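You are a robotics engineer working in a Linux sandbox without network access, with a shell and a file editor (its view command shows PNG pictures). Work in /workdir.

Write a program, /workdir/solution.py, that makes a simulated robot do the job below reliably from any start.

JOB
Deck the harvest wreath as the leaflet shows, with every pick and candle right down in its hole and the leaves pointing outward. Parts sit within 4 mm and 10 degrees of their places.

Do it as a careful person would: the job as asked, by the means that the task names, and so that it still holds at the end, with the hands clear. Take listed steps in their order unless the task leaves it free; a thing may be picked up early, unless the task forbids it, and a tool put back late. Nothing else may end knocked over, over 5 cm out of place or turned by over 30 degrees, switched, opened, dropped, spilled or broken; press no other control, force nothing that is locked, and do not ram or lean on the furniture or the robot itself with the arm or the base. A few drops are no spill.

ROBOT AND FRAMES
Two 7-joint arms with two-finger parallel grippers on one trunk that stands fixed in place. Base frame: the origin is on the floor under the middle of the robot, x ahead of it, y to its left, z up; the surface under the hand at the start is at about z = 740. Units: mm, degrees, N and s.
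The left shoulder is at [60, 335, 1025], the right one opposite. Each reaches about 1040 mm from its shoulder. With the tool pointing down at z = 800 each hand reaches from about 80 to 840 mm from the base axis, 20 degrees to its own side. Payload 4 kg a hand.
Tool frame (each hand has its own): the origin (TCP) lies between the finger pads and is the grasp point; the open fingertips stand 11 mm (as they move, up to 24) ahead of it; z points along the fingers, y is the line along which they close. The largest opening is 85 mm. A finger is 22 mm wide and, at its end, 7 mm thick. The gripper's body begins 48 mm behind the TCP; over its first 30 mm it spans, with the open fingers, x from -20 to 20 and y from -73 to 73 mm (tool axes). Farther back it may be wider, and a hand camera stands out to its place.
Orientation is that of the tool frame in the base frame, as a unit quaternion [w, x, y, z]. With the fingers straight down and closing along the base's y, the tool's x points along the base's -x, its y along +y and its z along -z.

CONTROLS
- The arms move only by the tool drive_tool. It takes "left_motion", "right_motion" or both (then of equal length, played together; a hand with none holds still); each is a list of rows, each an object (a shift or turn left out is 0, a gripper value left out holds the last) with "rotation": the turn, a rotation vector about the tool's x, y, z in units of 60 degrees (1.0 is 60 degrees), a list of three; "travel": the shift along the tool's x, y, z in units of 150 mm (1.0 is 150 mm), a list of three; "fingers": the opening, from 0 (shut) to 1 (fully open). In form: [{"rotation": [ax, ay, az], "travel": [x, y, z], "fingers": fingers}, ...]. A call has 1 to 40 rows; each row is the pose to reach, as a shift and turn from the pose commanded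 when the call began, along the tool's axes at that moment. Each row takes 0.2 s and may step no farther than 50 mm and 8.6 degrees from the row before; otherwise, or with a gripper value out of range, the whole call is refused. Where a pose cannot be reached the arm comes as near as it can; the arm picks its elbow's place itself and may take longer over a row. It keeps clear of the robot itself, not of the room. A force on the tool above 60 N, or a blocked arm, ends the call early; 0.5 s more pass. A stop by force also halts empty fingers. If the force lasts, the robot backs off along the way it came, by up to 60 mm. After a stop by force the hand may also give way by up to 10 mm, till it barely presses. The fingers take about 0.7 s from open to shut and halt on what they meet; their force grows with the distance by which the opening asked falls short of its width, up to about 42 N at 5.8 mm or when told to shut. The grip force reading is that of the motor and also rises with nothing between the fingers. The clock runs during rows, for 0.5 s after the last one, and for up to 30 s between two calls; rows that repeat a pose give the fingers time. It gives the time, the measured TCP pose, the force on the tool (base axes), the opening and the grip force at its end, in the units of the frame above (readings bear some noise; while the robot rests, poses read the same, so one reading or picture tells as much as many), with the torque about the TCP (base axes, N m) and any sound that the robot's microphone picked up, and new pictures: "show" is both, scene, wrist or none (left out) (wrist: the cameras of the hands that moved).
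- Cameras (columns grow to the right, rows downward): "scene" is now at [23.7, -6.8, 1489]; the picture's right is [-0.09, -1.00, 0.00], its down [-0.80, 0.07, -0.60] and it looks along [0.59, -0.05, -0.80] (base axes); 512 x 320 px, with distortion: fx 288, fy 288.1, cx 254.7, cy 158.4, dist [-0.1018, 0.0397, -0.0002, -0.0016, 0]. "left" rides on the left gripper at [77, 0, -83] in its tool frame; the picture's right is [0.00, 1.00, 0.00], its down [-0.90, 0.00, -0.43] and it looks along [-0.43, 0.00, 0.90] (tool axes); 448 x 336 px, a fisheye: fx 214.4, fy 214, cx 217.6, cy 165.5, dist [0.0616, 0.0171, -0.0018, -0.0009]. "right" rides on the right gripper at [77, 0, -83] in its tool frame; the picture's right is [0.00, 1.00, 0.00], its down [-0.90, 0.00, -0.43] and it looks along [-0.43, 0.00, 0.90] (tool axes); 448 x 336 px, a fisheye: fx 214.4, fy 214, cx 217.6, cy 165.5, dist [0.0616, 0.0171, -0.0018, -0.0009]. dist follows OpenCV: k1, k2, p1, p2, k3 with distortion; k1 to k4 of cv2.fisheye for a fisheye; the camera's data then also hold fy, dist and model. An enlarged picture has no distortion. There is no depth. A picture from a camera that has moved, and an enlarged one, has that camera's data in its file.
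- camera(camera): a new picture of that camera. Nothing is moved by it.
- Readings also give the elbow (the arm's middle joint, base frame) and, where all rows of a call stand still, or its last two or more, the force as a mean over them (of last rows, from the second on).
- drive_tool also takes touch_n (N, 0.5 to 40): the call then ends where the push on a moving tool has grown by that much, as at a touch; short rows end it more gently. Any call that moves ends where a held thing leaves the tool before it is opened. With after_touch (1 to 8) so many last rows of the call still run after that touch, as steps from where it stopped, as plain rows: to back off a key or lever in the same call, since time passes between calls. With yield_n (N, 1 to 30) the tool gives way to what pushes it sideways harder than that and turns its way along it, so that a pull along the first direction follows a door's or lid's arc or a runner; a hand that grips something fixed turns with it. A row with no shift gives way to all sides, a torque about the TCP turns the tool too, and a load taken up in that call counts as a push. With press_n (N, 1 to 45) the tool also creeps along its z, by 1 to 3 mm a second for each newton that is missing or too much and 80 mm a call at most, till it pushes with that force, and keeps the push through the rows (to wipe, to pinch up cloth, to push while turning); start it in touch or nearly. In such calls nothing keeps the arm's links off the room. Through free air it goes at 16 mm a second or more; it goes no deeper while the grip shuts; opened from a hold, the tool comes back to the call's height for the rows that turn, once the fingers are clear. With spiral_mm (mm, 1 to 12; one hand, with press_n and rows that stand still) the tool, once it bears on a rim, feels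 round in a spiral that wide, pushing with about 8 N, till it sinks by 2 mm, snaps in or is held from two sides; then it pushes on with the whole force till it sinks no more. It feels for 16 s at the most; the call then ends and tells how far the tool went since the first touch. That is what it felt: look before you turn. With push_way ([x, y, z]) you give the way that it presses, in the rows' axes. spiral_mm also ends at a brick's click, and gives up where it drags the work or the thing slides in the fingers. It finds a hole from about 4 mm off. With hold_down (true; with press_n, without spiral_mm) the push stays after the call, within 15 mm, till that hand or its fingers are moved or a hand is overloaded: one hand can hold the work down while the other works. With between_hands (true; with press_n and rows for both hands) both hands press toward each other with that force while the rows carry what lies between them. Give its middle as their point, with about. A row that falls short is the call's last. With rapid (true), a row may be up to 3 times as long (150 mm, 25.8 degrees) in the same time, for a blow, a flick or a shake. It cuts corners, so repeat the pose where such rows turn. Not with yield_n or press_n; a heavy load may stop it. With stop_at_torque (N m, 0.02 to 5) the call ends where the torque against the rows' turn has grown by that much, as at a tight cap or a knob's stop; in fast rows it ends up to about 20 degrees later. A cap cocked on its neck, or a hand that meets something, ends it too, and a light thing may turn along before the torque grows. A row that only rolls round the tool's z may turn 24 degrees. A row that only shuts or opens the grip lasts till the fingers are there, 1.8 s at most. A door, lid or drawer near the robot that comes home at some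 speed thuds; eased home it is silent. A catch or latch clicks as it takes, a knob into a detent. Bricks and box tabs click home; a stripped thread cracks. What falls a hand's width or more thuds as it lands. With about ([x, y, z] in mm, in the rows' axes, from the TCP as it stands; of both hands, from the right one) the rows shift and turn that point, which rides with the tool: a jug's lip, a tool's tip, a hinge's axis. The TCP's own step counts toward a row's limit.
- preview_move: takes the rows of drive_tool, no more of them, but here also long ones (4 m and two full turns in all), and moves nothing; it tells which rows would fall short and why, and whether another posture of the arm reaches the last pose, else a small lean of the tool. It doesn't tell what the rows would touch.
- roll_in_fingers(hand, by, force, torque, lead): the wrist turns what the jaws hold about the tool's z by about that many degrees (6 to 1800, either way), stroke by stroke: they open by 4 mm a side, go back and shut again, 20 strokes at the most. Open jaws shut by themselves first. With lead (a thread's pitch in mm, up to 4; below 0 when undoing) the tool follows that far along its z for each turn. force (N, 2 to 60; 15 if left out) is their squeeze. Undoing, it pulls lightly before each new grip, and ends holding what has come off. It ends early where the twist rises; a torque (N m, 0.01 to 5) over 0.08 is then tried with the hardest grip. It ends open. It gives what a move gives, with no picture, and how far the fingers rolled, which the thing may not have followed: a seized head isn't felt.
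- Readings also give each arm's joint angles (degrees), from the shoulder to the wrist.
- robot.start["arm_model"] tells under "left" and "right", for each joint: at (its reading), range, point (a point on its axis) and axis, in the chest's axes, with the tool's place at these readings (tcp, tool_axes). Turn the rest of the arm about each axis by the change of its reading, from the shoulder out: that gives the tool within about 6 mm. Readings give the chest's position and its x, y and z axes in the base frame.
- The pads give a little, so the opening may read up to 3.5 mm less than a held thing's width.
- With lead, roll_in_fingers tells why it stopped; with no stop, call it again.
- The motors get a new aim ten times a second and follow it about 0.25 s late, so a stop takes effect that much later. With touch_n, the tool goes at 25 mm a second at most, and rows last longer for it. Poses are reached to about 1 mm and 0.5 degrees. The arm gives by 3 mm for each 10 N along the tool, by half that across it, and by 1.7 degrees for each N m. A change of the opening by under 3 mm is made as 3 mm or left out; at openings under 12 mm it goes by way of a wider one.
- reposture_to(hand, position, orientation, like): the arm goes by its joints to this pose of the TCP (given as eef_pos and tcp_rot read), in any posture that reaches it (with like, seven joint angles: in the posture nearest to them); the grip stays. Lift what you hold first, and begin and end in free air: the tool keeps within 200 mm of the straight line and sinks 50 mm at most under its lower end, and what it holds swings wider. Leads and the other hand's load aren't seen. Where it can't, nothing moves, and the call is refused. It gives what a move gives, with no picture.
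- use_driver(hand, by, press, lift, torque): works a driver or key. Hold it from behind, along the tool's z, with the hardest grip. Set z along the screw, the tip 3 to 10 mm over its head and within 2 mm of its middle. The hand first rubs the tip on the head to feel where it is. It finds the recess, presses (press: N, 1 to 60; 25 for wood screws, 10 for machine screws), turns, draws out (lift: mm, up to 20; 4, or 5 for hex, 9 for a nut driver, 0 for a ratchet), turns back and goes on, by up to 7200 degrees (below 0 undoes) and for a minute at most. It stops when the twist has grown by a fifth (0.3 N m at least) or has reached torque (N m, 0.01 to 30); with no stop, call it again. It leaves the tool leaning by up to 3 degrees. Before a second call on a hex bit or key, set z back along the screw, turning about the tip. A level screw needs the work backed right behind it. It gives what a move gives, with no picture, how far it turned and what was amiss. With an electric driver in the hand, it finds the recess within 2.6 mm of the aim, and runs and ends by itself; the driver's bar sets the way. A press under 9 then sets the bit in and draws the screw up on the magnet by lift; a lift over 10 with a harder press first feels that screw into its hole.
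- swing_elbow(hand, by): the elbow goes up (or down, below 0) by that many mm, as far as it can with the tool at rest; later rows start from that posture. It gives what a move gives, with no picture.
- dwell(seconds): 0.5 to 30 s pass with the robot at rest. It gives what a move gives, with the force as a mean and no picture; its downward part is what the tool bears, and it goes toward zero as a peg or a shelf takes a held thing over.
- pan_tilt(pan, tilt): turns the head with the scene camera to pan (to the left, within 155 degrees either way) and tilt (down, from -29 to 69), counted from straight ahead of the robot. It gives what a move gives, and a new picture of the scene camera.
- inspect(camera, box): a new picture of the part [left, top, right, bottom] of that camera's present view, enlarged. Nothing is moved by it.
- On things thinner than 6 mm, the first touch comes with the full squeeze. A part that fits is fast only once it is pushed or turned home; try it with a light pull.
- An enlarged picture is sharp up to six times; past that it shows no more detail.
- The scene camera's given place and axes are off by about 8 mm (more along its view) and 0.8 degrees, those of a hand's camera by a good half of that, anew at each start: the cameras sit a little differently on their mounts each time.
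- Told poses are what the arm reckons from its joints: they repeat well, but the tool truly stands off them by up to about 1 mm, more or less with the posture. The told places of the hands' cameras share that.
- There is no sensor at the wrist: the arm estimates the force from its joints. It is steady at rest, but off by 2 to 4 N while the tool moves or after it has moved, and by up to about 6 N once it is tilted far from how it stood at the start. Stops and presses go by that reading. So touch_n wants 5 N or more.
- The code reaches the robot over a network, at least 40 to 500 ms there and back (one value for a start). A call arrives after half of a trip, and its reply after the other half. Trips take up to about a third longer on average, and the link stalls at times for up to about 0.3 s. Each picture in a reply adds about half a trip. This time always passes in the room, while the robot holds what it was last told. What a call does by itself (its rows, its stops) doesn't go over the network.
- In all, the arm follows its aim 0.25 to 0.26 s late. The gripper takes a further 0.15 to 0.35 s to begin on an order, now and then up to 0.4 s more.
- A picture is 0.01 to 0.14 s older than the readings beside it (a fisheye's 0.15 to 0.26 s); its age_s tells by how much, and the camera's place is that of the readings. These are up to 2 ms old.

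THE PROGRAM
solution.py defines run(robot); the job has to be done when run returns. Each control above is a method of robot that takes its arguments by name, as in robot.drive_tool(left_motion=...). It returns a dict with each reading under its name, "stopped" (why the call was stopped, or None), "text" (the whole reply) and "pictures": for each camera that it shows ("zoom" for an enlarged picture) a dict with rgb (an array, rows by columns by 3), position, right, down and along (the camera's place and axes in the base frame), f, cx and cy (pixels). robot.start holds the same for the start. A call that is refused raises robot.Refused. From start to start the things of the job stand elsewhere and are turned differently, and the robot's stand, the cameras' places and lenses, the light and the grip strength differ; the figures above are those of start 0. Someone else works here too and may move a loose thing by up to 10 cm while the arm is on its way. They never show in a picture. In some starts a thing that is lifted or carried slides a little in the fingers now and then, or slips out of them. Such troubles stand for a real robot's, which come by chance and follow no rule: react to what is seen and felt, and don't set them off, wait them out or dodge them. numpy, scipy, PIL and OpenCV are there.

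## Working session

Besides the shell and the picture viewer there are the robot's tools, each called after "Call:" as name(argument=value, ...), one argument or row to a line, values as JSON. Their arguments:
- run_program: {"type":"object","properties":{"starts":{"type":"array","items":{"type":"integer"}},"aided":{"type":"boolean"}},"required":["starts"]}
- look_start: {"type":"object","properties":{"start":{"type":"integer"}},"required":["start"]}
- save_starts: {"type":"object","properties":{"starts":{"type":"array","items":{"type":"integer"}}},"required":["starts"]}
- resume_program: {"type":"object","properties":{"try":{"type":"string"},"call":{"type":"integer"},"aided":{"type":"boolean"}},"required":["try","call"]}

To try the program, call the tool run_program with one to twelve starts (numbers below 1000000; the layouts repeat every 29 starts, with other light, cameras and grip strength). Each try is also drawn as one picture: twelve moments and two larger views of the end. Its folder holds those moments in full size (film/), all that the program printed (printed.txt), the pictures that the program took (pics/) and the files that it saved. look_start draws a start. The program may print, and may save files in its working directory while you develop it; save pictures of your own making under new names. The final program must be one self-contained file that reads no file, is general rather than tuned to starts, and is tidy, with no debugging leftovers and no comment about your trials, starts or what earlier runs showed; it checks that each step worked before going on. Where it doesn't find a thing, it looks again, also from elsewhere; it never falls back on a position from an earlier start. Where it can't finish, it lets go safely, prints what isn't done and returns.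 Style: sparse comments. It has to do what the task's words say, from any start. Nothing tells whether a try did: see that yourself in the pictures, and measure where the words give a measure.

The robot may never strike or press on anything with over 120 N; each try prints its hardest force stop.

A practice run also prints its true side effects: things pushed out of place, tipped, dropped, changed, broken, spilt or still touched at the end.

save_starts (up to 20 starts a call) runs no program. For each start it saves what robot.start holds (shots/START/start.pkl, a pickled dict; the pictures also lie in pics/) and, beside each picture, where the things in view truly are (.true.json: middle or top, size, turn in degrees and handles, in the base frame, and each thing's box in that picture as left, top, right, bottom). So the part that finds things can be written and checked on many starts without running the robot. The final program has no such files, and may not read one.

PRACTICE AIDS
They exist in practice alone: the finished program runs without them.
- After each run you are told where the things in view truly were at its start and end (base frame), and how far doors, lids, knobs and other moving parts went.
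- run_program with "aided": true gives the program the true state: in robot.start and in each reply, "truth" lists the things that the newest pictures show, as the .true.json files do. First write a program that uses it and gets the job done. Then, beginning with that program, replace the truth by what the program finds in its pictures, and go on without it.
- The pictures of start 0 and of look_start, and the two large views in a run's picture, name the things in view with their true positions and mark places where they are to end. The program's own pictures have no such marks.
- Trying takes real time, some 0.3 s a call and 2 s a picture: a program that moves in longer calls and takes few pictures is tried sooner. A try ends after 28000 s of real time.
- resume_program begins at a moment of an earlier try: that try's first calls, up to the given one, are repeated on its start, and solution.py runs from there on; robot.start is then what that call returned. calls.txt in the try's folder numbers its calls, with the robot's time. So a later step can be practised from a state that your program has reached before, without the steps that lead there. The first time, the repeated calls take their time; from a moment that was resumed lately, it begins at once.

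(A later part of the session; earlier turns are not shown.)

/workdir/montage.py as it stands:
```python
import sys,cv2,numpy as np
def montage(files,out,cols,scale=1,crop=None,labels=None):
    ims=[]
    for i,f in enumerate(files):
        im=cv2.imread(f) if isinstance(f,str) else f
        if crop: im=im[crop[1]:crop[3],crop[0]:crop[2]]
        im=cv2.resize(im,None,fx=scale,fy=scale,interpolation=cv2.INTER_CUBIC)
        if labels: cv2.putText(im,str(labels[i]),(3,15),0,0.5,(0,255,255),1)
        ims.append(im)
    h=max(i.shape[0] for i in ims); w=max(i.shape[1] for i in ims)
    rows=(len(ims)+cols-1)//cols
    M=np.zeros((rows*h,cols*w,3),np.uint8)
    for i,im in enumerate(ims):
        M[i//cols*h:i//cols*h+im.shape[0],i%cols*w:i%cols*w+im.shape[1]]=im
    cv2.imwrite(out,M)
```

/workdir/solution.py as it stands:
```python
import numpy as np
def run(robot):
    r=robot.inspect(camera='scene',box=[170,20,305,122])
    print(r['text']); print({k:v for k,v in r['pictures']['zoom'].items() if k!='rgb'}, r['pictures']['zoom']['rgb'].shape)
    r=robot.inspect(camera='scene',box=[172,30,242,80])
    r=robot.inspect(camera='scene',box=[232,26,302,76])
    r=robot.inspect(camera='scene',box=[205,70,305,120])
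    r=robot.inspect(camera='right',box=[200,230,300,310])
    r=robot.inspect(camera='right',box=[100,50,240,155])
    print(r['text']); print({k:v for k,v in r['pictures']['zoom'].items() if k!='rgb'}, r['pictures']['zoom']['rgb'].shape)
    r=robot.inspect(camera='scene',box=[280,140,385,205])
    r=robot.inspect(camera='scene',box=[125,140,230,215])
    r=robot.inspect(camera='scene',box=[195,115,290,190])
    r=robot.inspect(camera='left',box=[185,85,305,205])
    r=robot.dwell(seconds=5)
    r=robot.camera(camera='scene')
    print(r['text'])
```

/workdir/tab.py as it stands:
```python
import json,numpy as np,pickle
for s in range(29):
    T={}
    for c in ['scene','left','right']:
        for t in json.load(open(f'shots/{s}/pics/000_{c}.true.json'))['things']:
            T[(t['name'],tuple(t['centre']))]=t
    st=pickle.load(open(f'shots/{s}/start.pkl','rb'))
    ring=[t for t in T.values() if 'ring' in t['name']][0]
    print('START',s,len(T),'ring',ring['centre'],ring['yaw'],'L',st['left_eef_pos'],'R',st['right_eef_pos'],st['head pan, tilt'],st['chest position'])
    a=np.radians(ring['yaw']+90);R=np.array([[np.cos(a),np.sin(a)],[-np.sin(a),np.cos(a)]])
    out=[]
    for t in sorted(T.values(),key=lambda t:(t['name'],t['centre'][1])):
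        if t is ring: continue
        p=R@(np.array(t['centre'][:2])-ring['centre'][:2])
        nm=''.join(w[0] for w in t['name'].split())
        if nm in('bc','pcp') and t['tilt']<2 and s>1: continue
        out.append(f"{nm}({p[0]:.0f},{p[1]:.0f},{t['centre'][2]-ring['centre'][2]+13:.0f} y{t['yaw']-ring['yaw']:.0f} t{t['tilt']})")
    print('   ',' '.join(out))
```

Call:
run_program(
  starts=[0],
  aided=true,
)

```text
start 0: the program ran to its end; ended at 11 s after 12 calls; force stops 0; side effects: none; picture: runs/003_start0/film.png
truly, at the start (base frame, mm): vine wreath ring middle [607.0, -6.0, 762.0], turned -90.0 degrees; beeswax candle middle [646.0, 269.0, 792.0], turned -90.0 degrees; red leaf pick middle [486.0, 261.0, 763.0], turned -33.0 degrees; orange pumpkin pick middle [410.0, 132.0, 766.0], turned -136.0 degrees; pine cone pick middle [641.0, 184.0, 783.0], turned -90.0 degrees; beeswax candle middle [711.0, 270.0, 792.0], turned -90.0 degrees; yellow leaf pick middle [571.0, 287.0, 779.0], turned 0.0 degrees; white pumpkin pick middle [571.0, 184.0, 777.0], turned -90.0 degrees; pine cone pick middle [711.0, 185.0, 783.0], turned -90.0 degrees; beeswax candle middle [647.0, -281.0, 792.0], turned -90.0 degrees; red leaf pick middle [422.0, -371.0, 745.0], turned 179.0 degrees; orange pumpkin pick middle [444.0, -218.0, 766.0], turned -117.0 degrees; pine cone pick middle [642.0, -196.0, 783.0], turned -90.0 degrees; beeswax candle middle [712.0, -280.0, 792.0], turned -90.0 degrees; yellow leaf pick middle [501.0, -357.0, 745.0], turned 98.0 degrees; white pumpkin pick middle [553.0, -151.0, 764.0], turned -178.0 degrees
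truly, at the end (base frame, mm): vine wreath ring middle [607.0, -6.0, 762.0], turned -90.0 degrees; beeswax candle middle [646.0, 269.0, 792.0], turned -90.0 degrees; red leaf pick middle [486.0, 261.0, 763.0], turned -33.0 degrees; orange pumpkin pick middle [410.0, 132.0, 766.0], turned -136.0 degrees; pine cone pick middle [641.0, 184.0, 783.0], turned -90.0 degrees; beeswax candle middle [711.0, 270.0, 792.0], turned -90.0 degrees; yellow leaf pick middle [571.0, 287.0, 779.0], turned 0.0 degrees; white pumpkin pick middle [571.0, 184.0, 777.0], turned -90.0 degrees; pine cone pick middle [711.0, 185.0, 783.0], turned -90.0 degrees; beeswax candle middle [647.0, -281.0, 792.0], turned -90.0 degrees; red leaf pick middle [422.0, -371.0, 745.0], turned 179.0 degrees; orange pumpkin pick middle [444.0, -218.0, 766.0], turned -117.0 degrees; pine cone pick middle [642.0, -196.0, 783.0], turned -90.0 degrees; beeswax candle middle [712.0, -280.0, 792.0], turned -90.0 degrees; yellow leaf pick middle [501.0, -357.0, 745.0], turned 98.0 degrees; white pumpkin pick middle [553.0, -151.0, 764.0], turned -178.0 degrees
3.02 times; it has an f, cx and cy of its own
{'position': array([  23.7,   -6.8, 1489. ]), 'right': array([-0.0858, -0.9963,  0.    ]), 'down': array([-0.8001,  0.0689, -0.596 ]), 'along': array([ 0.5938, -0.0511, -0.803 ]), 'f': 870.1, 'cx': 309.1, 'cy': 430.0, 'age_s': 0.022} (320, 512, 3)
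2.73 times; it has an f, cx and cy of its own
{'position': array([ 419. , -223.7, 1114.1]), 'right': array([-1.6e-03,  1.0e+00,  9.0e-04]), 'down': array([0.9023, 0.0011, 0.4311]), 'along': array([ 0.4311,  0.0015, -0.9023]), 'f': 585.0, 'cx': 381.1, 'cy': 425.9, 'age_s': 0.251} (448, 448, 3)
taken
```

```bash
cd /workdir; ls -R runs/003_start0; cat runs/003_start0/calls.txt;  cat runs/003_start0/printed.txt; python3 -c "
from montage import *
import glob
f=sorted(glob.glob('runs/003_start0/pics/*zoom.png'));print(f)
montage(f[:4],'v/a.png',2,1.7)
montage(f[4:],'v/b.png',3,1.3)
"
```

```text
runs/003_start0:
calls.txt
film
film.png
pics
printed.txt
solution.py

runs/003_start0/film:
00_0s.png
01_0s.png
02_11s.png
03_11s.png
04_11s.png
05_11s.png
06_11s.png
07_11s.png
08_11s.png
09_11s.png
10_11s.png
11_11s.png

runs/003_start0/pics:
000_left.json
000_left.png
000_right.json
000_right.png
000_scene.json
000_scene.png
001_zoom.json
001_zoom.png
002_zoom.json
002_zoom.png
003_zoom.json
003_zoom.png
004_zoom.json
004_zoom.png
005_zoom.json
005_zoom.png
006_zoom.json
006_zoom.png
007_zoom.json
007_zoom.png
008_zoom.json
008_zoom.png
009_zoom.json
009_zoom.png
010_zoom.json
010_zoom.png
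013_scene.json
013_scene.png
1 0.2 s inspect
2 0.7 s inspect
3 1.2 s inspect
4 1.7 s inspect
5 2.2 s inspect
6 2.7 s inspect
7 3.2 s inspect
8 3.7 s inspect
9 4.2 s inspect
10 4.8 s inspect
11 10.8 s dwell
12 11.1 s camera
3.02 times; it has an f, cx and cy of its own
{'position': array([  23.7,   -6.8, 1489. ]), 'right': array([-0.0858, -0.9963,  0.    ]), 'down': array([-0.8001,  0.0689, -0.596 ]), 'along': array([ 0.5938, -0.0511, -0.803 ]), 'f': 870.1, 'cx': 309.1, 'cy': 430.0, 'age_s': 0.022} (320, 512, 3)
2.73 times; it has an f, cx and cy of its own
{'position': array([ 419. , -223.7, 1114.1]), 'right': array([-1.6e-03,  1.0e+00,  9.0e-04]), 'down': array([0.9023, 0.0011, 0.4311]), 'along': array([ 0.4311,  0.0015, -0.9023]), 'f': 585.0, 'cx': 381.1, 'cy': 425.9, 'age_s': 0.251} (448, 448, 3)
taken
['runs/003_start0/pics/001_zoom.png', 'runs/003_start0/pics/002_zoom.png', 'runs/003_start0/pics/003_zoom.png', 'runs/003_start0/pics/004_zoom.png', 'runs/003_start0/pics/005_zoom.png', 'runs/003_start0/pics/006_zoom.png', 'runs/003_start0/pics/007_zoom.png', 'runs/003_start0/pics/008_zoom.png', 'runs/003_start0/pics/009_zoom.png', 'runs/003_start0/pics/010_zoom.png']
```

View /workdir/v/a.png

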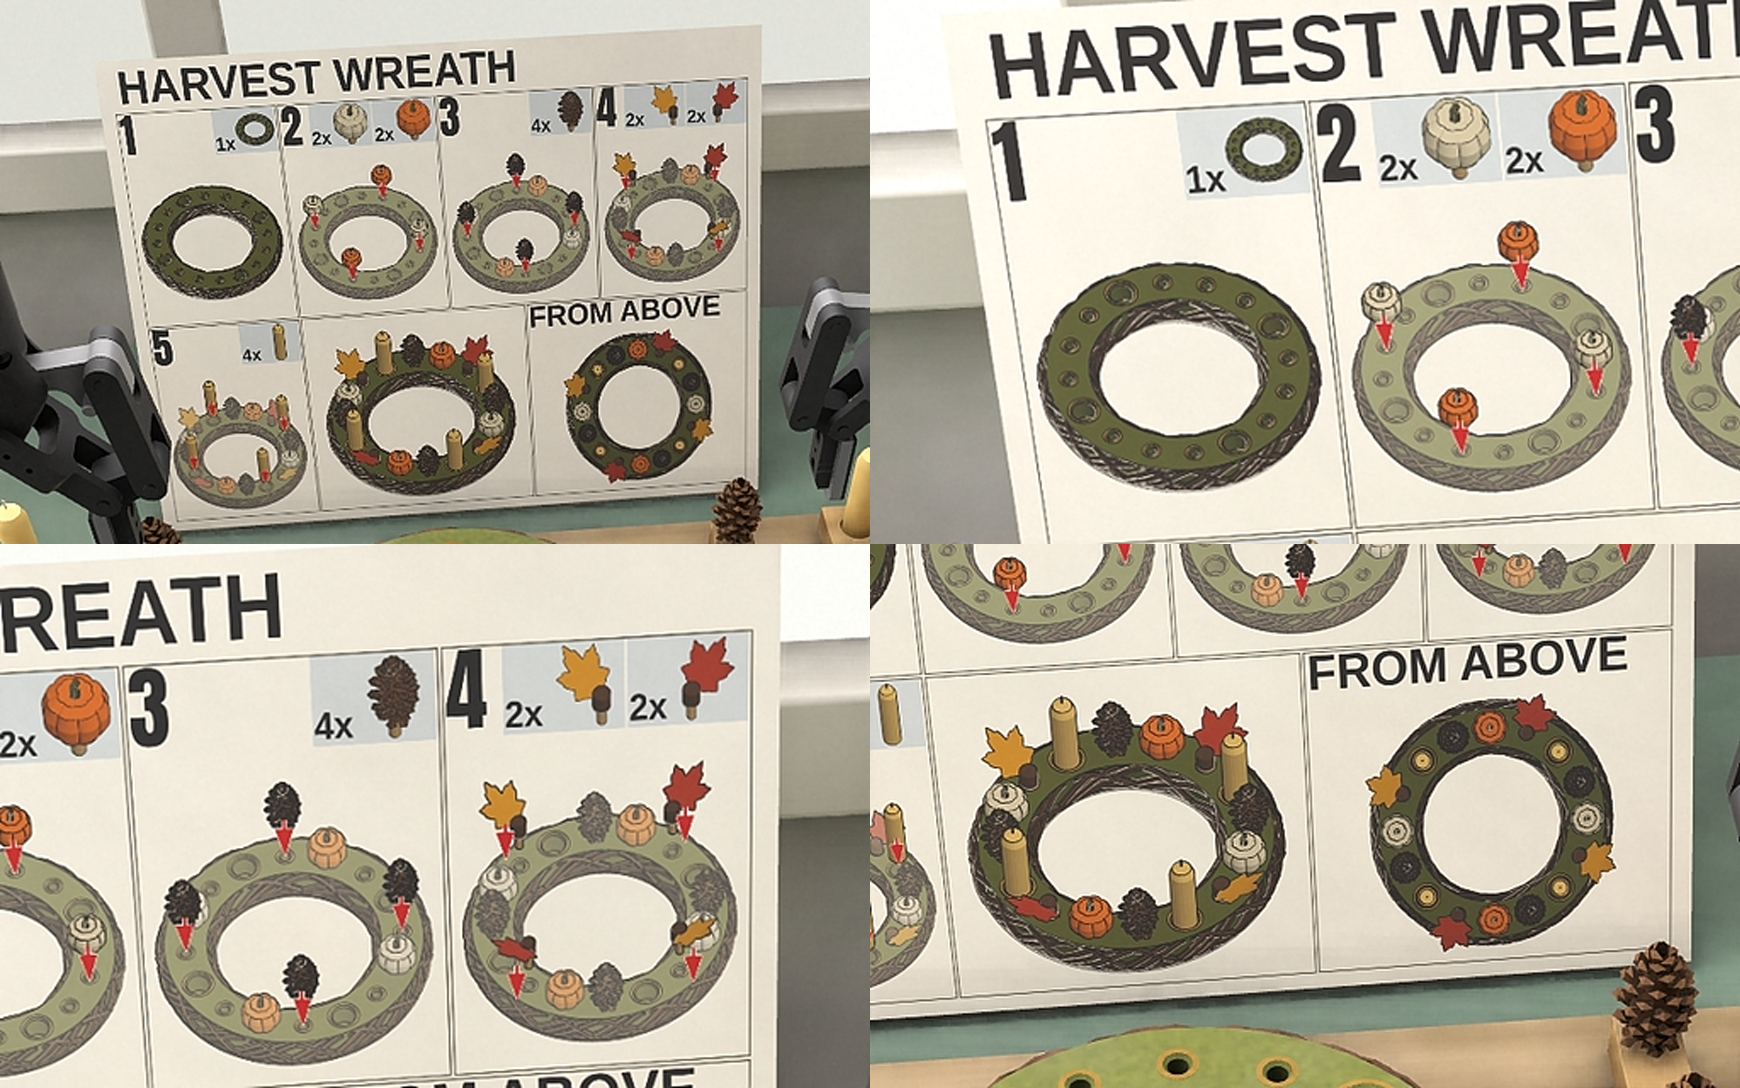

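View /workdir/v/b.png

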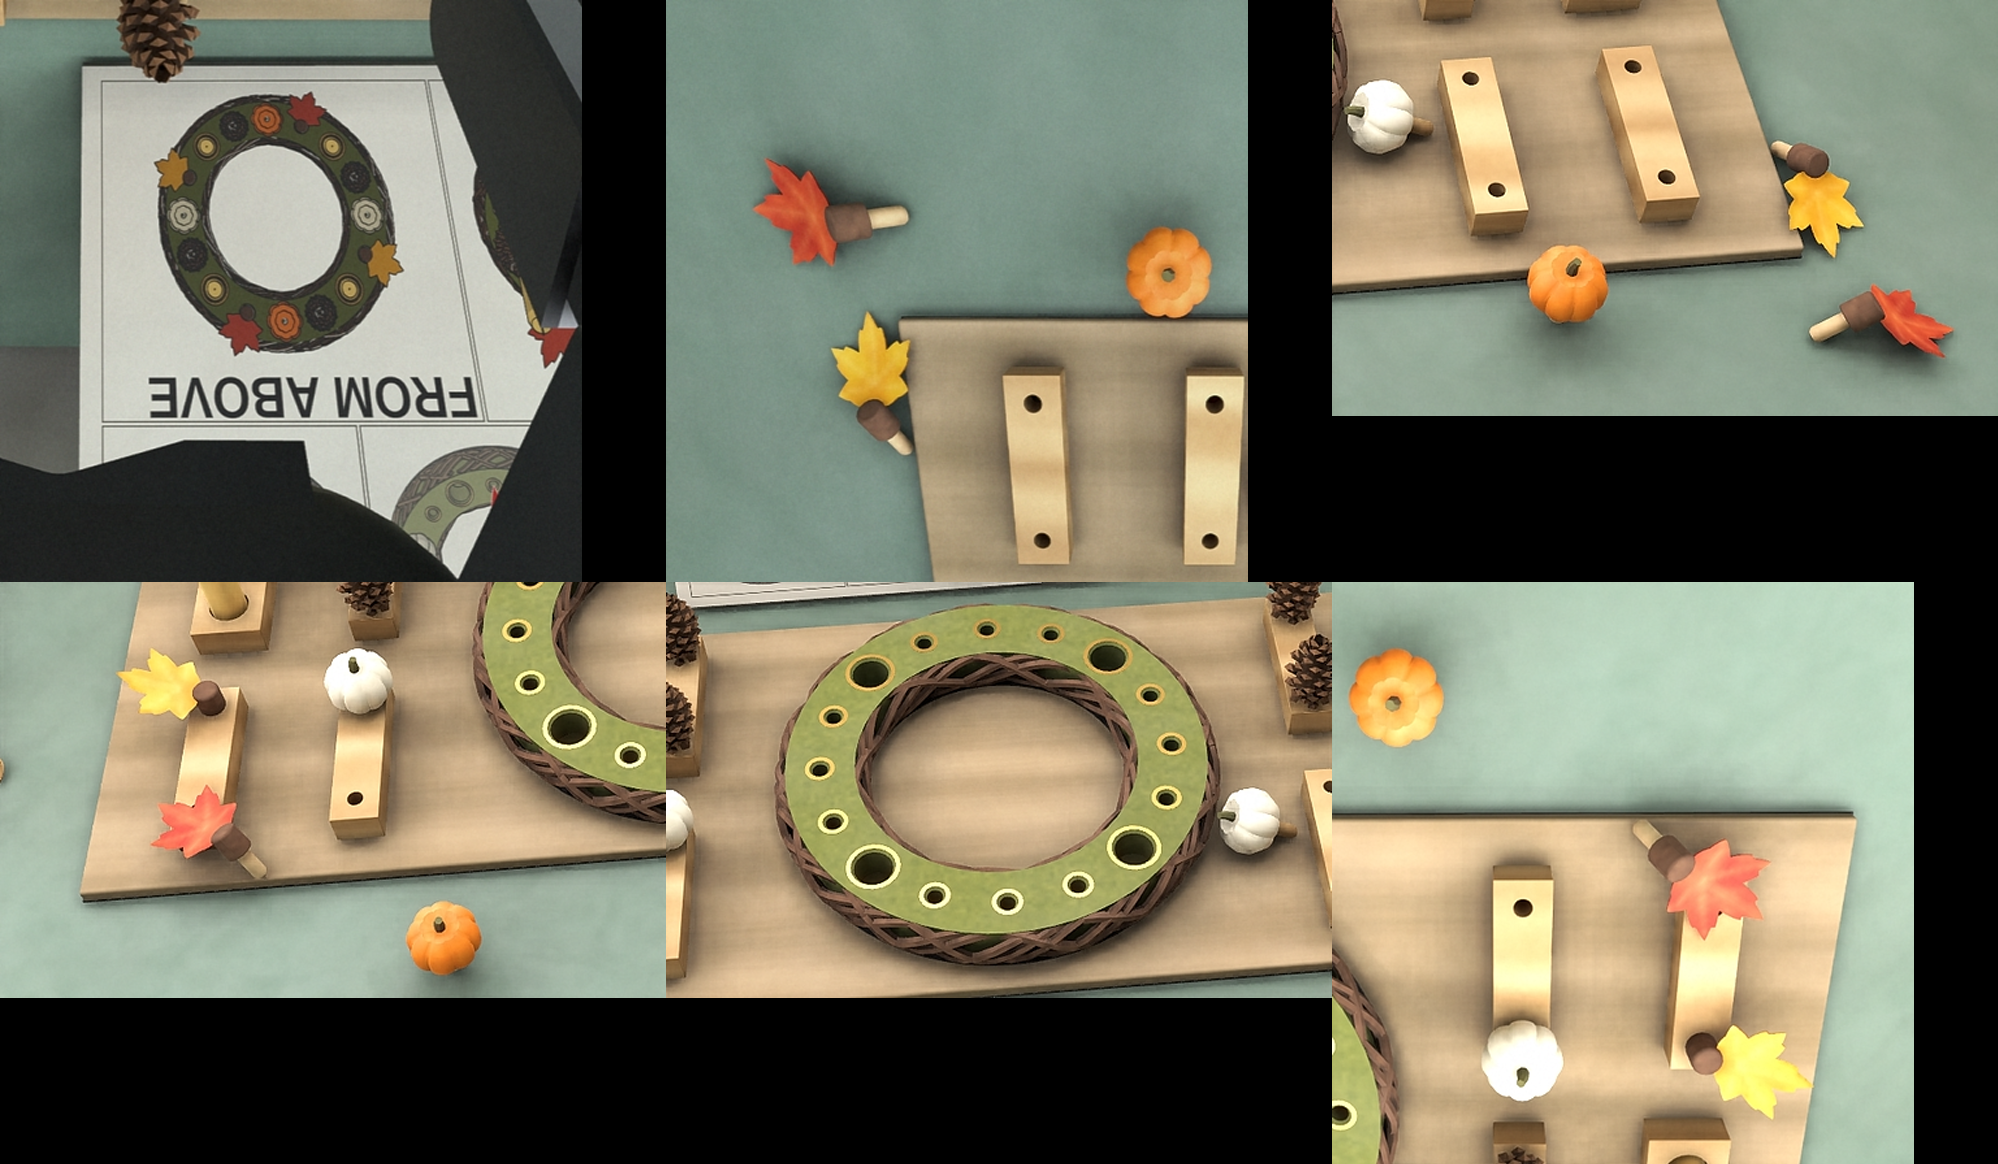

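View /workdir/runs/003_start0/film.png

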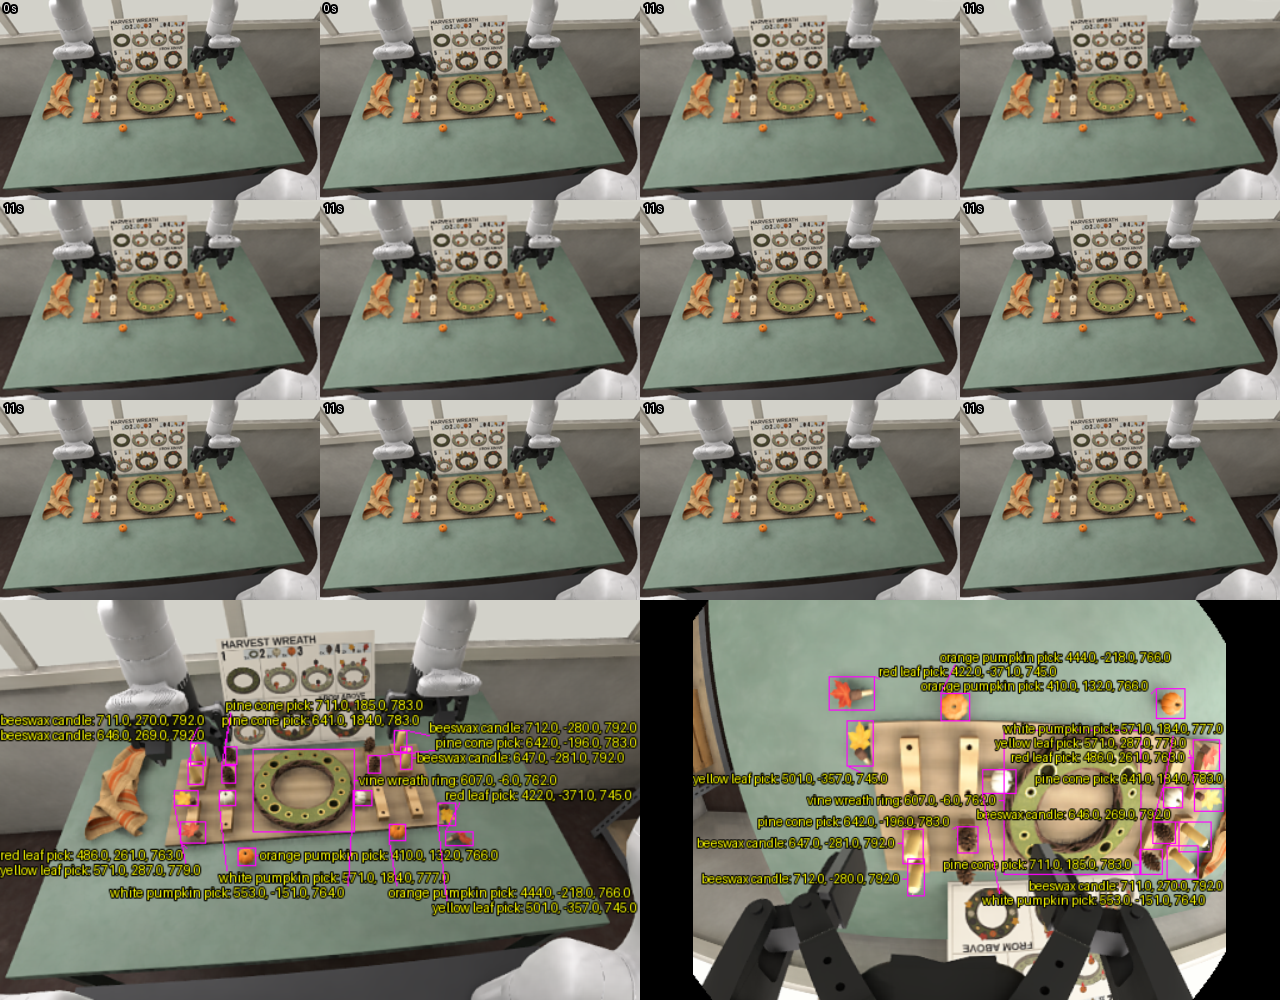

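```bash
cd /workdir
cat > lib0.py <<'E'
import numpy as np, cv2, pickle, time
from scipy.spatial.transform import Rotation as Rot
def unit(v):
    v=np.asarray(v,float); return v/np.linalg.norm(v)
def rv(v): return Rot.from_rotvec(np.radians(v)).as_matrix()
def qmat(q): return Rot.from_quat([q[1],q[2],q[3],q[0]]).as_matrix()
DOWN=np.diag([-1.,1,-1])
def down(yaw=0,pitch=0,roll=0):
    return rv([0,0,yaw])@DOWN@rv([0,pitch,0])@rv([roll,0,0])
class Bot:
    def __init__(s,robot):
        s.r=robot; s.last=robot.start; s.log=[]
        s.mount={}
        for h in('left','right'):
            p,R=s.pose(h); c=robot.start['pictures'][h]
            s.mount[h]=(R.T@(c['position']-p),R.T@np.array([c['right'],c['down'],c['along']]).T)
        s.keep(robot.start,'start')
    def keep(s,r,tag):
        s.log.append((tag,r))
        if 'left_eef_pos' in r or 'right_eef_pos' in r: s.last={**s.last,**r}
        return r
    def save(s): pickle.dump(s.log,open('log.pkl','wb'))
    def pose(s,h): return np.array(s.last[h+'_eef_pos']),qmat(s.last[h+'_tcp_rot'])
    def rows(s,h,p,R,fingers=None,step=40,turn=7.5,hold=1):
        p0,R0=s.pose(h); d=R0.T@(np.array(p,float)-p0); w=np.degrees(Rot.from_matrix(R0.T@R).as_rotvec())
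        n=max(1,int(np.ceil(max(np.linalg.norm(d)/step,np.linalg.norm(w)/turn))))
        out=[]
        for i in list(range(1,n+1))+[n]*hold:
            r={'travel':list(d*i/n/150),'rotation':list(w*i/n/60)}
            if fingers is not None: r['fingers']=fingers/85
            out.append(r)
        return out
    def go(s,h,p,R,fingers=None,step=40,turn=7.5,hold=1,**k):
        r=s.r.drive_tool(**{h+'_motion':s.rows(h,p,R,fingers,step,turn,hold)},**k)
        s.keep(r,'go')
        p1,R1=s.pose(h)
        print(h,'t',r['t'],'at',p1,'err',np.round(p1-p,1),round(np.degrees(Rot.from_matrix(R.T@R1).magnitude()),2),'F',r[h+'_contact_force'],'T',r[h+'_ft_torque'],'op',r[h+'_opening'],r[h+'_grasp_force'],'q',r[h+'_joint angles'],r['stopped'])
        return r
    def campose(s,h):
        p,R=s.pose(h); return p+R@s.mount[h][0],R@s.mount[h][1]
    def aim(s,h,target,dist,yaw,elev,off=0):
        a=rv([0,0,yaw])@np.array([np.cos(np.radians(elev)),0,-np.sin(np.radians(elev))])
        right=rv([0,0,yaw])@np.array([0,1.,0]); C=np.array([right,np.cross(a,right),a]).T@rv([-off,0,0])
        R=C@s.mount[h][1].T
        return np.array(target)-a*dist-R@s.mount[h][0],R
    def zoom(s,h,target,rad,tag=''):
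        c=s.r.start['pictures'][h]
        if h=='scene': p,C=c['position'],np.array([c['right'],c['down'],c['along']]).T
        else: p,C=s.campose(h)
        x=C.T@(np.array(target)-p); K=np.array([[c['f'],0,c['cx']],[0,c['fy'],c['cy']],[0,0,1]])
        if h=='scene': uv=cv2.projectPoints(x.reshape(1,1,3),np.zeros(3),np.zeros(3),K,np.array(c['dist']))[0].ravel()
        else: uv=cv2.fisheye.projectPoints(x.reshape(1,1,3),np.zeros(3),np.zeros(3),K,np.array(c['dist']))[0].ravel()
        w=c['f']*rad/np.linalg.norm(x); H,W=c['rgb'].shape[:2]
        box=[max(0,uv[0]-w),max(0,uv[1]-w),min(W,uv[0]+w),min(H,uv[1]+w)]
        r=s.r.inspect(camera=h,box=[int(round(b)) for b in box])
        r=dict(r); r['cam']=h; r['box']=box; r['poses']={a:s.pose(a) for a in('left','right')}
        print('zoom',tag,np.round(box),r['text'][:60].replace('\n',' '))
        return s.keep(r,'zoom '+tag)
E
cat > e1.py <<'E'
def run(robot):
    b=Bot(robot); print(b.mount)
    ring=[607,-6,775]
    b.go('left',[430,400,1080],DOWN)
    for h,views in (('right',[(0,90,330,0),(60,70,300,0),(120,80,300,10),(170,65,300,0),(90,90,330,15),(0,55,300,0)]),):
        for yaw,el,d,off in views:
            p,R=b.aim(h,ring,d,yaw,el,off)
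            print(robot.preview_move(**{h+'_motion':b.rows(h,p,R)})['text'][:300])
            b.go(h,p,R,85)
            b.go(h,p,R,85)
            b.zoom(h,ring,135,'ring')
    b.save()
E
cat lib0.py e1.py > solution.py
```

```text
(no output)
```

Call:
run_program(
  starts=[0],
)

```text
start 0: the program ran to its end; ended at 26 s after 25 calls; force stops 0; side effects: none; picture: runs/004_start0/film.png
truly, at the start (base frame, mm): vine wreath ring middle [607.0, -6.0, 762.0], turned -90.0 degrees; beeswax candle middle [646.0, 269.0, 792.0], turned -90.0 degrees; red leaf pick middle [486.0, 261.0, 763.0], turned -33.0 degrees; orange pumpkin pick middle [410.0, 132.0, 766.0], turned -136.0 degrees; pine cone pick middle [641.0, 184.0, 783.0], turned -90.0 degrees; beeswax candle middle [711.0, 270.0, 792.0], turned -90.0 degrees; yellow leaf pick middle [571.0, 287.0, 779.0], turned 0.0 degrees; white pumpkin pick middle [571.0, 184.0, 777.0], turned -90.0 degrees; pine cone pick middle [711.0, 185.0, 783.0], turned -90.0 degrees; beeswax candle middle [647.0, -281.0, 792.0], turned -90.0 degrees; red leaf pick middle [422.0, -371.0, 745.0], turned 179.0 degrees; orange pumpkin pick middle [444.0, -218.0, 766.0], turned -117.0 degrees; pine cone pick middle [642.0, -196.0, 783.0], turned -90.0 degrees; beeswax candle middle [712.0, -280.0, 792.0], turned -90.0 degrees; yellow leaf pick middle [501.0, -357.0, 745.0], turned 98.0 degrees; white pumpkin pick middle [553.0, -151.0, 764.0], turned -178.0 degrees
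truly, at the end (base frame, mm): vine wreath ring middle [607.0, -6.0, 762.0], turned -90.0 degrees; beeswax candle middle [646.0, 269.0, 792.0], turned -90.0 degrees; red leaf pick middle [486.0, 261.0, 763.0], turned -33.0 degrees; orange pumpkin pick middle [410.0, 132.0, 766.0], turned -136.0 degrees; pine cone pick middle [641.0, 184.0, 783.0], turned -90.0 degrees; beeswax candle middle [711.0, 270.0, 792.0], turned -90.0 degrees; yellow leaf pick middle [571.0, 287.0, 779.0], turned 0.0 degrees; white pumpkin pick middle [571.0, 184.0, 777.0], turned -90.0 degrees; pine cone pick middle [711.0, 185.0, 783.0], turned -90.0 degrees; beeswax candle middle [647.0, -281.0, 792.0], turned -90.0 degrees; red leaf pick middle [422.0, -371.0, 745.0], turned 179.0 degrees; orange pumpkin pick middle [444.0, -218.0, 766.0], turned -117.0 degrees; pine cone pick middle [642.0, -196.0, 783.0], turned -90.0 degrees; beeswax candle middle [712.0, -280.0, 792.0], turned -90.0 degrees; yellow leaf pick middle [501.0, -357.0, 745.0], turned 98.0 degrees; white pumpkin pick middle [553.0, -151.0, 764.0], turned -178.0 degrees
4, 117.0, 175.2] None
zoom ring [126.  75. 316. 265.] 2.09 times; it has an f, cx and cy of its own
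right hand would fall short: row 1, 2, 3, 4, 5, 6, 7, 8, 9, 10 (row 1: joint 6, 7 at its end (1 is at the shoulder); short by 6.0 mm and 7.0 degrees; another posture of the arm reaches the last pose)
right t 13.6 at [586.8 -40.4 969.9] err [-11.7 -48.7 -10.4] 65.96 F [0.7, -3.5, 0.8] T [0.32, 0.02, -0.16] op 85.3 0.2 q [11.7, 72.3, -102.2, 43.7, 85.4, 117.0, 175.7] None
right t 14.6 at [586.  -40.5 970. ] err [-12.5 -48.8 -10.3] 65.96 F [0.6, -3.2, 0.9] T [0.27, -0.03, 0.0] op 85.3 0.0 q [11.6, 72.3, -102.2, 44.1, 85.2, 117.0, 175.4] None
zoom ring [125.  76. 315. 265.] 2.10 times; it has an f, cx and cy of its own
right hand would fall short: row 1, 2, 3, 4, 5, 6, 7, 8, 9, 10, 11, 12, 13, 14, 15, 16, 17 (row 1: joint 6, 7 at its end (1 is at the shoulder); short by 5.0 mm and 7.0 degrees; another posture of the arm reaches the last pose)
right t 16.4 at [585.2 -40.1 968.9] err [-71.5 -25.1   5.8] 115.53 F [0.3, -2.6, 1.5] T [0.24, -0.06, -0.05] op 85.3 0.1 q [11.6, 72.8, -103.5, 44.4, 86.4, 117.5, 175.6] None
right t 17.5 at [585.2 -39.2 968.9] err [-71.5 -24.2   5.8] 115.1 F [0.5, -2.6, 0.4] T [0.27, 0.0, -0.05] op 85.3 0.0 q [11.3, 72.8, -103.7, 45.4, 86.3, 117.1, 175.4] None
zoom ring [123.  74. 314. 264.] 2.09 times; it has an f, cx and cy of its own
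right hand would fall short: row 1, 2, 3, 4, 5, 6 (row 1: joint 6, 7 at its end (1 is at the shoulder); short by 20.0 mm and 7.0 degrees; no clear posture reaches the last pose from here; it does with the tool turned by [11.0, -10.0, 2.0] degrees about the base axes)
right t 19.5 at [583.9 -39.4 968.9] err [-22.9 -94.  -40.3] 35.36 F [1.0, -2.5, 0.0] T [0.23, -0.01, -0.1] op 85.3 0.1 q [11.2, 72.8, -103.7, 45.7, 86.2, 117.1, 175.1] None
right t 20.5 at [583.3 -38.2 969. ] err [-23.5 -92.8 -40.2] 34.85 F [0.6, -2.6, 0.9] T [0.16, -0.09, -0.09] op 85.3 0.0 q [11.3, 72.8, -103.6, 45.8, 86.1, 117.1, 175.4] None
zoom ring [122.  74. 312. 264.] 2.10 times; it has an f, cx and cy of its own
every row is in reach
right t 24.0 at [524.9  -5.8 951.5] err [ 0.3 -0.   0.1] 0.13 F [0.0, -1.1, 0.4] T [0.09, -0.03, -0.02] op 85.3 0.1 q [4.0, 62.1, -87.9, 76.7, 71.9, 92.9, 99.3] None
right t 25.3 at [525.   -5.8 951.3] err [ 0.4 -0.  -0.1] 0.22 F [0.0, -1.1, 0.5] T [0.1, -0.04, -0.02] op 85.3 0.0 q [4.0, 62.2, -88.0, 76.7, 71.9, 92.9, 99.4] None
zoom ring [121.  69. 314. 262.] 2.06 times; it has an f, cx and cy of its own
```

```bash
cd /workdir; head -c 1800 runs/004_start0/printed.txt; cat >> lib0.py <<'E'
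def skew(a): return np.array([[0,-a[2],a[1]],[a[2],0,-a[0]],[-a[1],a[0],0]])
class Chain:
    def __init__(s,start,h):
        m=start['arm_model'][h]; A=np.array(start['chest axes']).T; o=np.array(start['chest position'])
        s.q0=np.array(m['at']); s.lim=np.array(m['range']); s.pt=np.array(m['point'])@A.T+o
        s.ax=np.array([unit(a) for a in m['axis']])@A.T; s.tcp=A@np.array(m['tcp'])+o; s.R=A@np.array(m['tool_axes']).T
        s.K=[skew(a) for a in s.ax]; s.K2=[k@k for k in s.K]
    def fk(s,q):
        R=np.eye(3); t=np.zeros(3); P=[];A=[]
        for i,a in enumerate(np.radians(q-s.q0)):
            P.append(R@s.pt[i]+t); A.append(R@s.ax[i])
            R=R@(np.eye(3)+np.sin(a)*s.K[i]+(1-np.cos(a))*s.K2[i]); t=P[-1]-R@s.pt[i]
        return R@s.tcp+t,R@s.R,np.array(P),np.array(A)
    def ik(s,p,R,q,rest=None,n=80):
        q=np.array(q,float); rest=q.copy() if rest is None else rest
        for i in range(n):
            p1,R1,P,A=s.fk(q)
            e=np.r_[(p-p1)/300,Rot.from_matrix(R@R1.T).as_rotvec()]
            J=np.vstack([np.cross(A,p1-P).T/300,A.T])
            Ji=J.T@np.linalg.inv(J@J.T+1e-3*np.eye(6))
            over=np.maximum(q-(s.lim[:,1]-25),0)+np.minimum(q-(s.lim[:,0]+25),0)
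            z=np.radians(0.05*(rest-q)*[1,1,1,.3,.3,.3,.05]-0.3*over)*(i<n-10)
            d=Ji@e+z-Ji@(J@z); d*=min(1,0.3/max(1e-9,np.abs(d).max()))
            q=np.clip(q+np.degrees(d),s.lim[:,0]+2,s.lim[:,1]-2)
        return q,np.linalg.norm(e)*300
def solve(b,h,p,R):
    ch=Chain(b.r.start,h); q0=np.array(b.last[h+'_joint angles']); rest=np.array([-10,25,-45,85,15,80,0.])
    best=None
    for q7 in(-120,0,120):
        q=rest.copy(); q[6]=q7
        q,e=ch.ik(p,R,q,rest)
        c=e*100+np.abs(q-q0).sum()
        if best is None or c<best[0]: best=(c,q,e)
    return best[1],best[2]
def jump(b,h,p,R):
    q,e=solve(b,h,p,R); x=Rot.from_matrix(R).as_quat(); t=b.last['t']
    try: r=b.r.reposture_to(hand=h,position=list(map(float,p)),orientation=[float(x[3]),*map(float,x[:3])],like=list(map(float,q)))
    except b.r.Refused as ex: print('REFUSED',ex,np.round(q),e); return False
    b.keep(r,'jump'); p1,R1=b.pose(h)
    print(h,'jump dt',round(r['t']-t,1),'err',np.round(p1-p,1),round(np.degrees(Rot.from_matrix(R.T@R1).magnitude()),2),'q',r[h+'_joint angles'],'want',np.round(q),round(e,1),'F',r[h+'_contact_force'],r['stopped'])
    return True
E
python3 - <<'E'
from lib0 import *
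import pickle
L=pickle.load(open('runs/004_start0/log.pkl','rb'))
ch=Chain(L[0][1],'right')
for tag,r in L:
    if tag=='go':
        p,R,_,_=ch.fk(np.array(r['right_joint angles'])); print(np.round(p-r['right_eef_pos'],1),np.round(np.degrees(Rot.from_matrix(R.T@qmat(r['right_tcp_rot'])).magnitude()),2))
print(L[2][1]['text']); print(L[4][1].keys())
for s in range(0,29,4):
    st=pickle.load(open(f'shots/{s}/start.pkl','rb')); print(st['left_joint angles'],st['right_joint angles'],st['left_tcp_rot'],st['pictures']['left']['f'],st['pictures']['right']['f'],st['pictures']['scene']['f'],st['pictures']['scene']['position'])
E
cat > e1.py <<'E'
def run(robot):
    b=Bot(robot)
    ring=[607,-6,775]
    for h,o,sg in (('right','left',1),('left','right',-1)):
        b.go(o,[400,420*sg,1100],b.pose(o)[1])
        for yaw,el,d,off in [(0,90,330,0),(0,60,300,0),(-60,75,300,0),(-120,80,300,10),(-180,70,300,0),(-240,80,330,15),(-290,65,300,0)]:
            p,R=b.aim(h,ring,d,yaw,el,off)
            if jump(b,h,p,R):
                b.zoom(h,ring,135,'ring')
        jump(b,h,[450,-300*sg,1080],DOWN)
    b.save()
E
cat lib0.py e1.py > solution.py
```

```text
{'left': (array([ 76.9,   0. , -83.3]), array([[ 3.200e-03, -9.025e-01, -4.305e-01],
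       [ 1.000e+00,  2.900e-03,  1.500e-03],
       [-1.000e-04, -4.305e-01,  9.025e-01]])), 'right': (array([ 76.93364533,  -0.23364533, -83.25466729]), array([[ 1.60019680e-03, -9.03160392e-01, -4.29394538e-01],
       [ 9.99999803e-01,  1.86039168e-03, -3.05461789e-04],
       [ 1.09679961e-03, -4.29291679e-01,  9.03161789e-01]]))}
left t 2.4 at [ 429.7  399.9 1080.3] err [-0.3 -0.1  0.3] 0.11 F [-1.6, 0.8, -2.0] T [-0.08, -0.36, 0.06] op 85.3 0.1 q [-55.7, 16.9, -59.5, 88.9, 14.6, 82.5, 175.3] None
right hand would fall short: row 5, 6, 7, 8 (row 5: joint 6 at its end (1 is at the shoulder); short by 15.0 mm and 2.0 degrees; no clear posture reaches the last pose from here)
right t 5.3 at [ 591.6  -80.4 1008.3] err [-49.1 -74.6  11.5] 8.75 F [0.5, -2.1, -0.5] T [0.07, 0.06, -0.06] op 85.3 0.1 q [16.7, 61.4, -36.8, 18.6, 23.8, 117.7, 148.6] None
right t 6.4 at [ 592.   -79.8 1008.4] err [-48.7 -74.   11.6] 8.75 F [0.7, -1.3, 0.0] T [-0.05, -0.04, -0.11] op 85.3 0.1 q [17.4, 61.0, -31.7, 18.5, 19.4, 117.4, 149.6] None
zoom ring [180.  91. 346. 256.] 2.34 times; it has an f, cx and cy of its own
right hand would fall short: row 9, 10 (row 9: joint 6, 7 at its end (1 is at the shoulder); short by 7.0 mm and 7.0 degrees; another posture of the arm reaches the last pose)
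right t 10.4 at [588.2 -40.8 970.6] err [-1.7 -5.6  3.9] 7.43 F [0.6, -3.1, 0.3] T [0.27, 0.05, -0.09] op 85.3 0.0 q [12.0, 72.3, -102.3, 42.4, 85.5, 117.4, 175.2] None
right t 11.6 at [586.9 -40.5 970. ] err [-3.  -5.3  3.3] 6.49 F [0.5, -3.6, 0.8] T [0.33, -0.04, -0.15] op 85.3 0.0 q [11.7, 72.3, -102.2, 43.7, 85.4, 117.0, 175.2] None
zoom ring [126.  75. 316. 265.] 2.09 times; it has an f, cx and cy of its own
right ha[-0.3  0.7  0.1] 0.18
[ 0.5 -0.8  0.5] 0.13
[0.1 0.3 0.3] 0.07
[-0.   0.2  0.2] 0.09
[ 0.2  0.7 -0.1] 0.1
[ 0.3  0.6 -0. ] 0.1
[-0.3  0.8 -0.2] 0.15
[0.5 0.1 0.1] 0.08
[-0.4  0.6  0.3] 0.18
[0.2 0.6 0.2] 0.1
[-0.2  0.3 -0.3] 0.09
[ 0.  -0.2  0.4] 0.05
[-0.5  0.3  0.3] 0.09
t: 5.3
left_eef_pos: [429.8, 399.9, 1080.4]
left_tcp_rot: [0.0, 0.0, 1.0, 0.0]
left_contact_force: [-1.1, 1.8, -1.5]
left_ft_torque: [-0.06, -0.1, 0.16]
left_opening: 85.3
left_grasp_force: 0.1
left_joint angles: [-55.5, 16.9, -59.4, 88.9, 14.7, 82.5, 175.3]
left_elbow: [119.0, 431.9, 1429.0]
right_eef_pos: [591.6, -80.4, 1008.3]
right_tcp_rot: [-0.145, 0.001, 0.989, 0.002]
right_contact_force: [0.5, -2.1, -0.5]
right_ft_torque: [0.07, 0.06, -0.06]
right_opening: 85.3
right_grasp_force: 0.1
right_joint angles: [16.7, 61.4, -36.8, 18.6, 23.8, 117.7, 148.6]
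right_elbow: [414.0, -230.2, 1228.9]
right hand out of reach, approached as far as the arm can: row 5 (row 5: joint 6 at its end (1 is at the shoulder); short by 15.0 mm and 2.0 degrees)
right joints allow a turn about the tool's z of: [330.0, -30.0]
chest position: [-0.0, 0.0, 1025.0]
chest axes: [[1.0, 0.0, 0.0], [0.0, 1.0, 0.0], [0.0, 0.0, 1.0]]
head pan, tilt: [-4.9, 53.4]
dict_keys(['stopped', 'text', '2.34 times; it has an f, cx and cy of its own', 'pictures', 'cam', 'box', 'poses'])
[-0.8, 15.1, -32.2, 85.2, 8.1, 82.0, 148.3] [-23.4, 32.3, -62.3, 83.2, 28.6, 81.5, 140.6] [0.0, 0.0, 1.0, 0.0] 214.4 214.4 288.0 [  23.7   -6.8 1489. ]
[-3.1, 32.8, -42.0, 76.5, 21.7, 78.8, 141.6] [-39.5, 31.9, -78.8, 83.8, 31.3, 89.3, 142.4] [0.0, 0.0, 1.0, 0.0] 214.4 214.4 249.0 [  24.2   -2.7 1489.4]
[-16.2, 18.6, -54.0, 85.3, 15.0, 83.7, 142.0] [-42.1, 31.9, -80.8, 84.6, 31.5, 89.7, 142.7] [0.0, 0.0, 1.0, 0.0] 214.4 214.4 240.5 [  22.3   -4.2 1487.2]
[2.5, 16.9, -30.5, 86.7, 8.6, 78.7, 146.4] [-3.5, 31.3, -41.3, 75.0, 20.3, 81.1, 143.3] [0.0, 0.0, 1.0, 0.0] 214.4 214.4 218.9 [  22.8    4.7 1487.9]
[-5.0, 14.4, -36.4, 83.5, 8.6, 84.8, 148.6] [-42.1, 30.4, -79.5, 83.2, 29.9, 90.5, 144.6] [0.001, -0.001, 1.0, 0.0] 214.4 214.4 249.5 [2.2400e+01 5.0000e-01 1.4872e+03]
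[3.6, 26.7, -25.4, 75.4, 11.3, 80.4, 151.5] [-43.6, 39.6, -86.3, 93.3, 39.7, 85.0, 134.4] [0.0, -0.001, 1.0, 0.0] 214.4 214.4 233.9 [  29.8   -1.7 1496.8]
[3.9, 22.5, -37.3, 82.4, 13.6, 79.6, 138.4] [-36.8, 33.4, -77.2, 85.2, 32.5, 86.9, 140.1] [0.0, 0.0, 1.0, 0.0] 214.4 214.4 210.1 [  19.7  -18.5 1486.7]
[-11.5, 31.7, -50.2, 78.4, 24.1, 80.9, 141.8] [-21.0, 18.4, -57.9, 87.5, 15.6, 82.6, 142.5] [0.0, 0.0, 1.0, 0.0] 214.4 214.4 221.9 [  24.3   -3.  1489.5]
```

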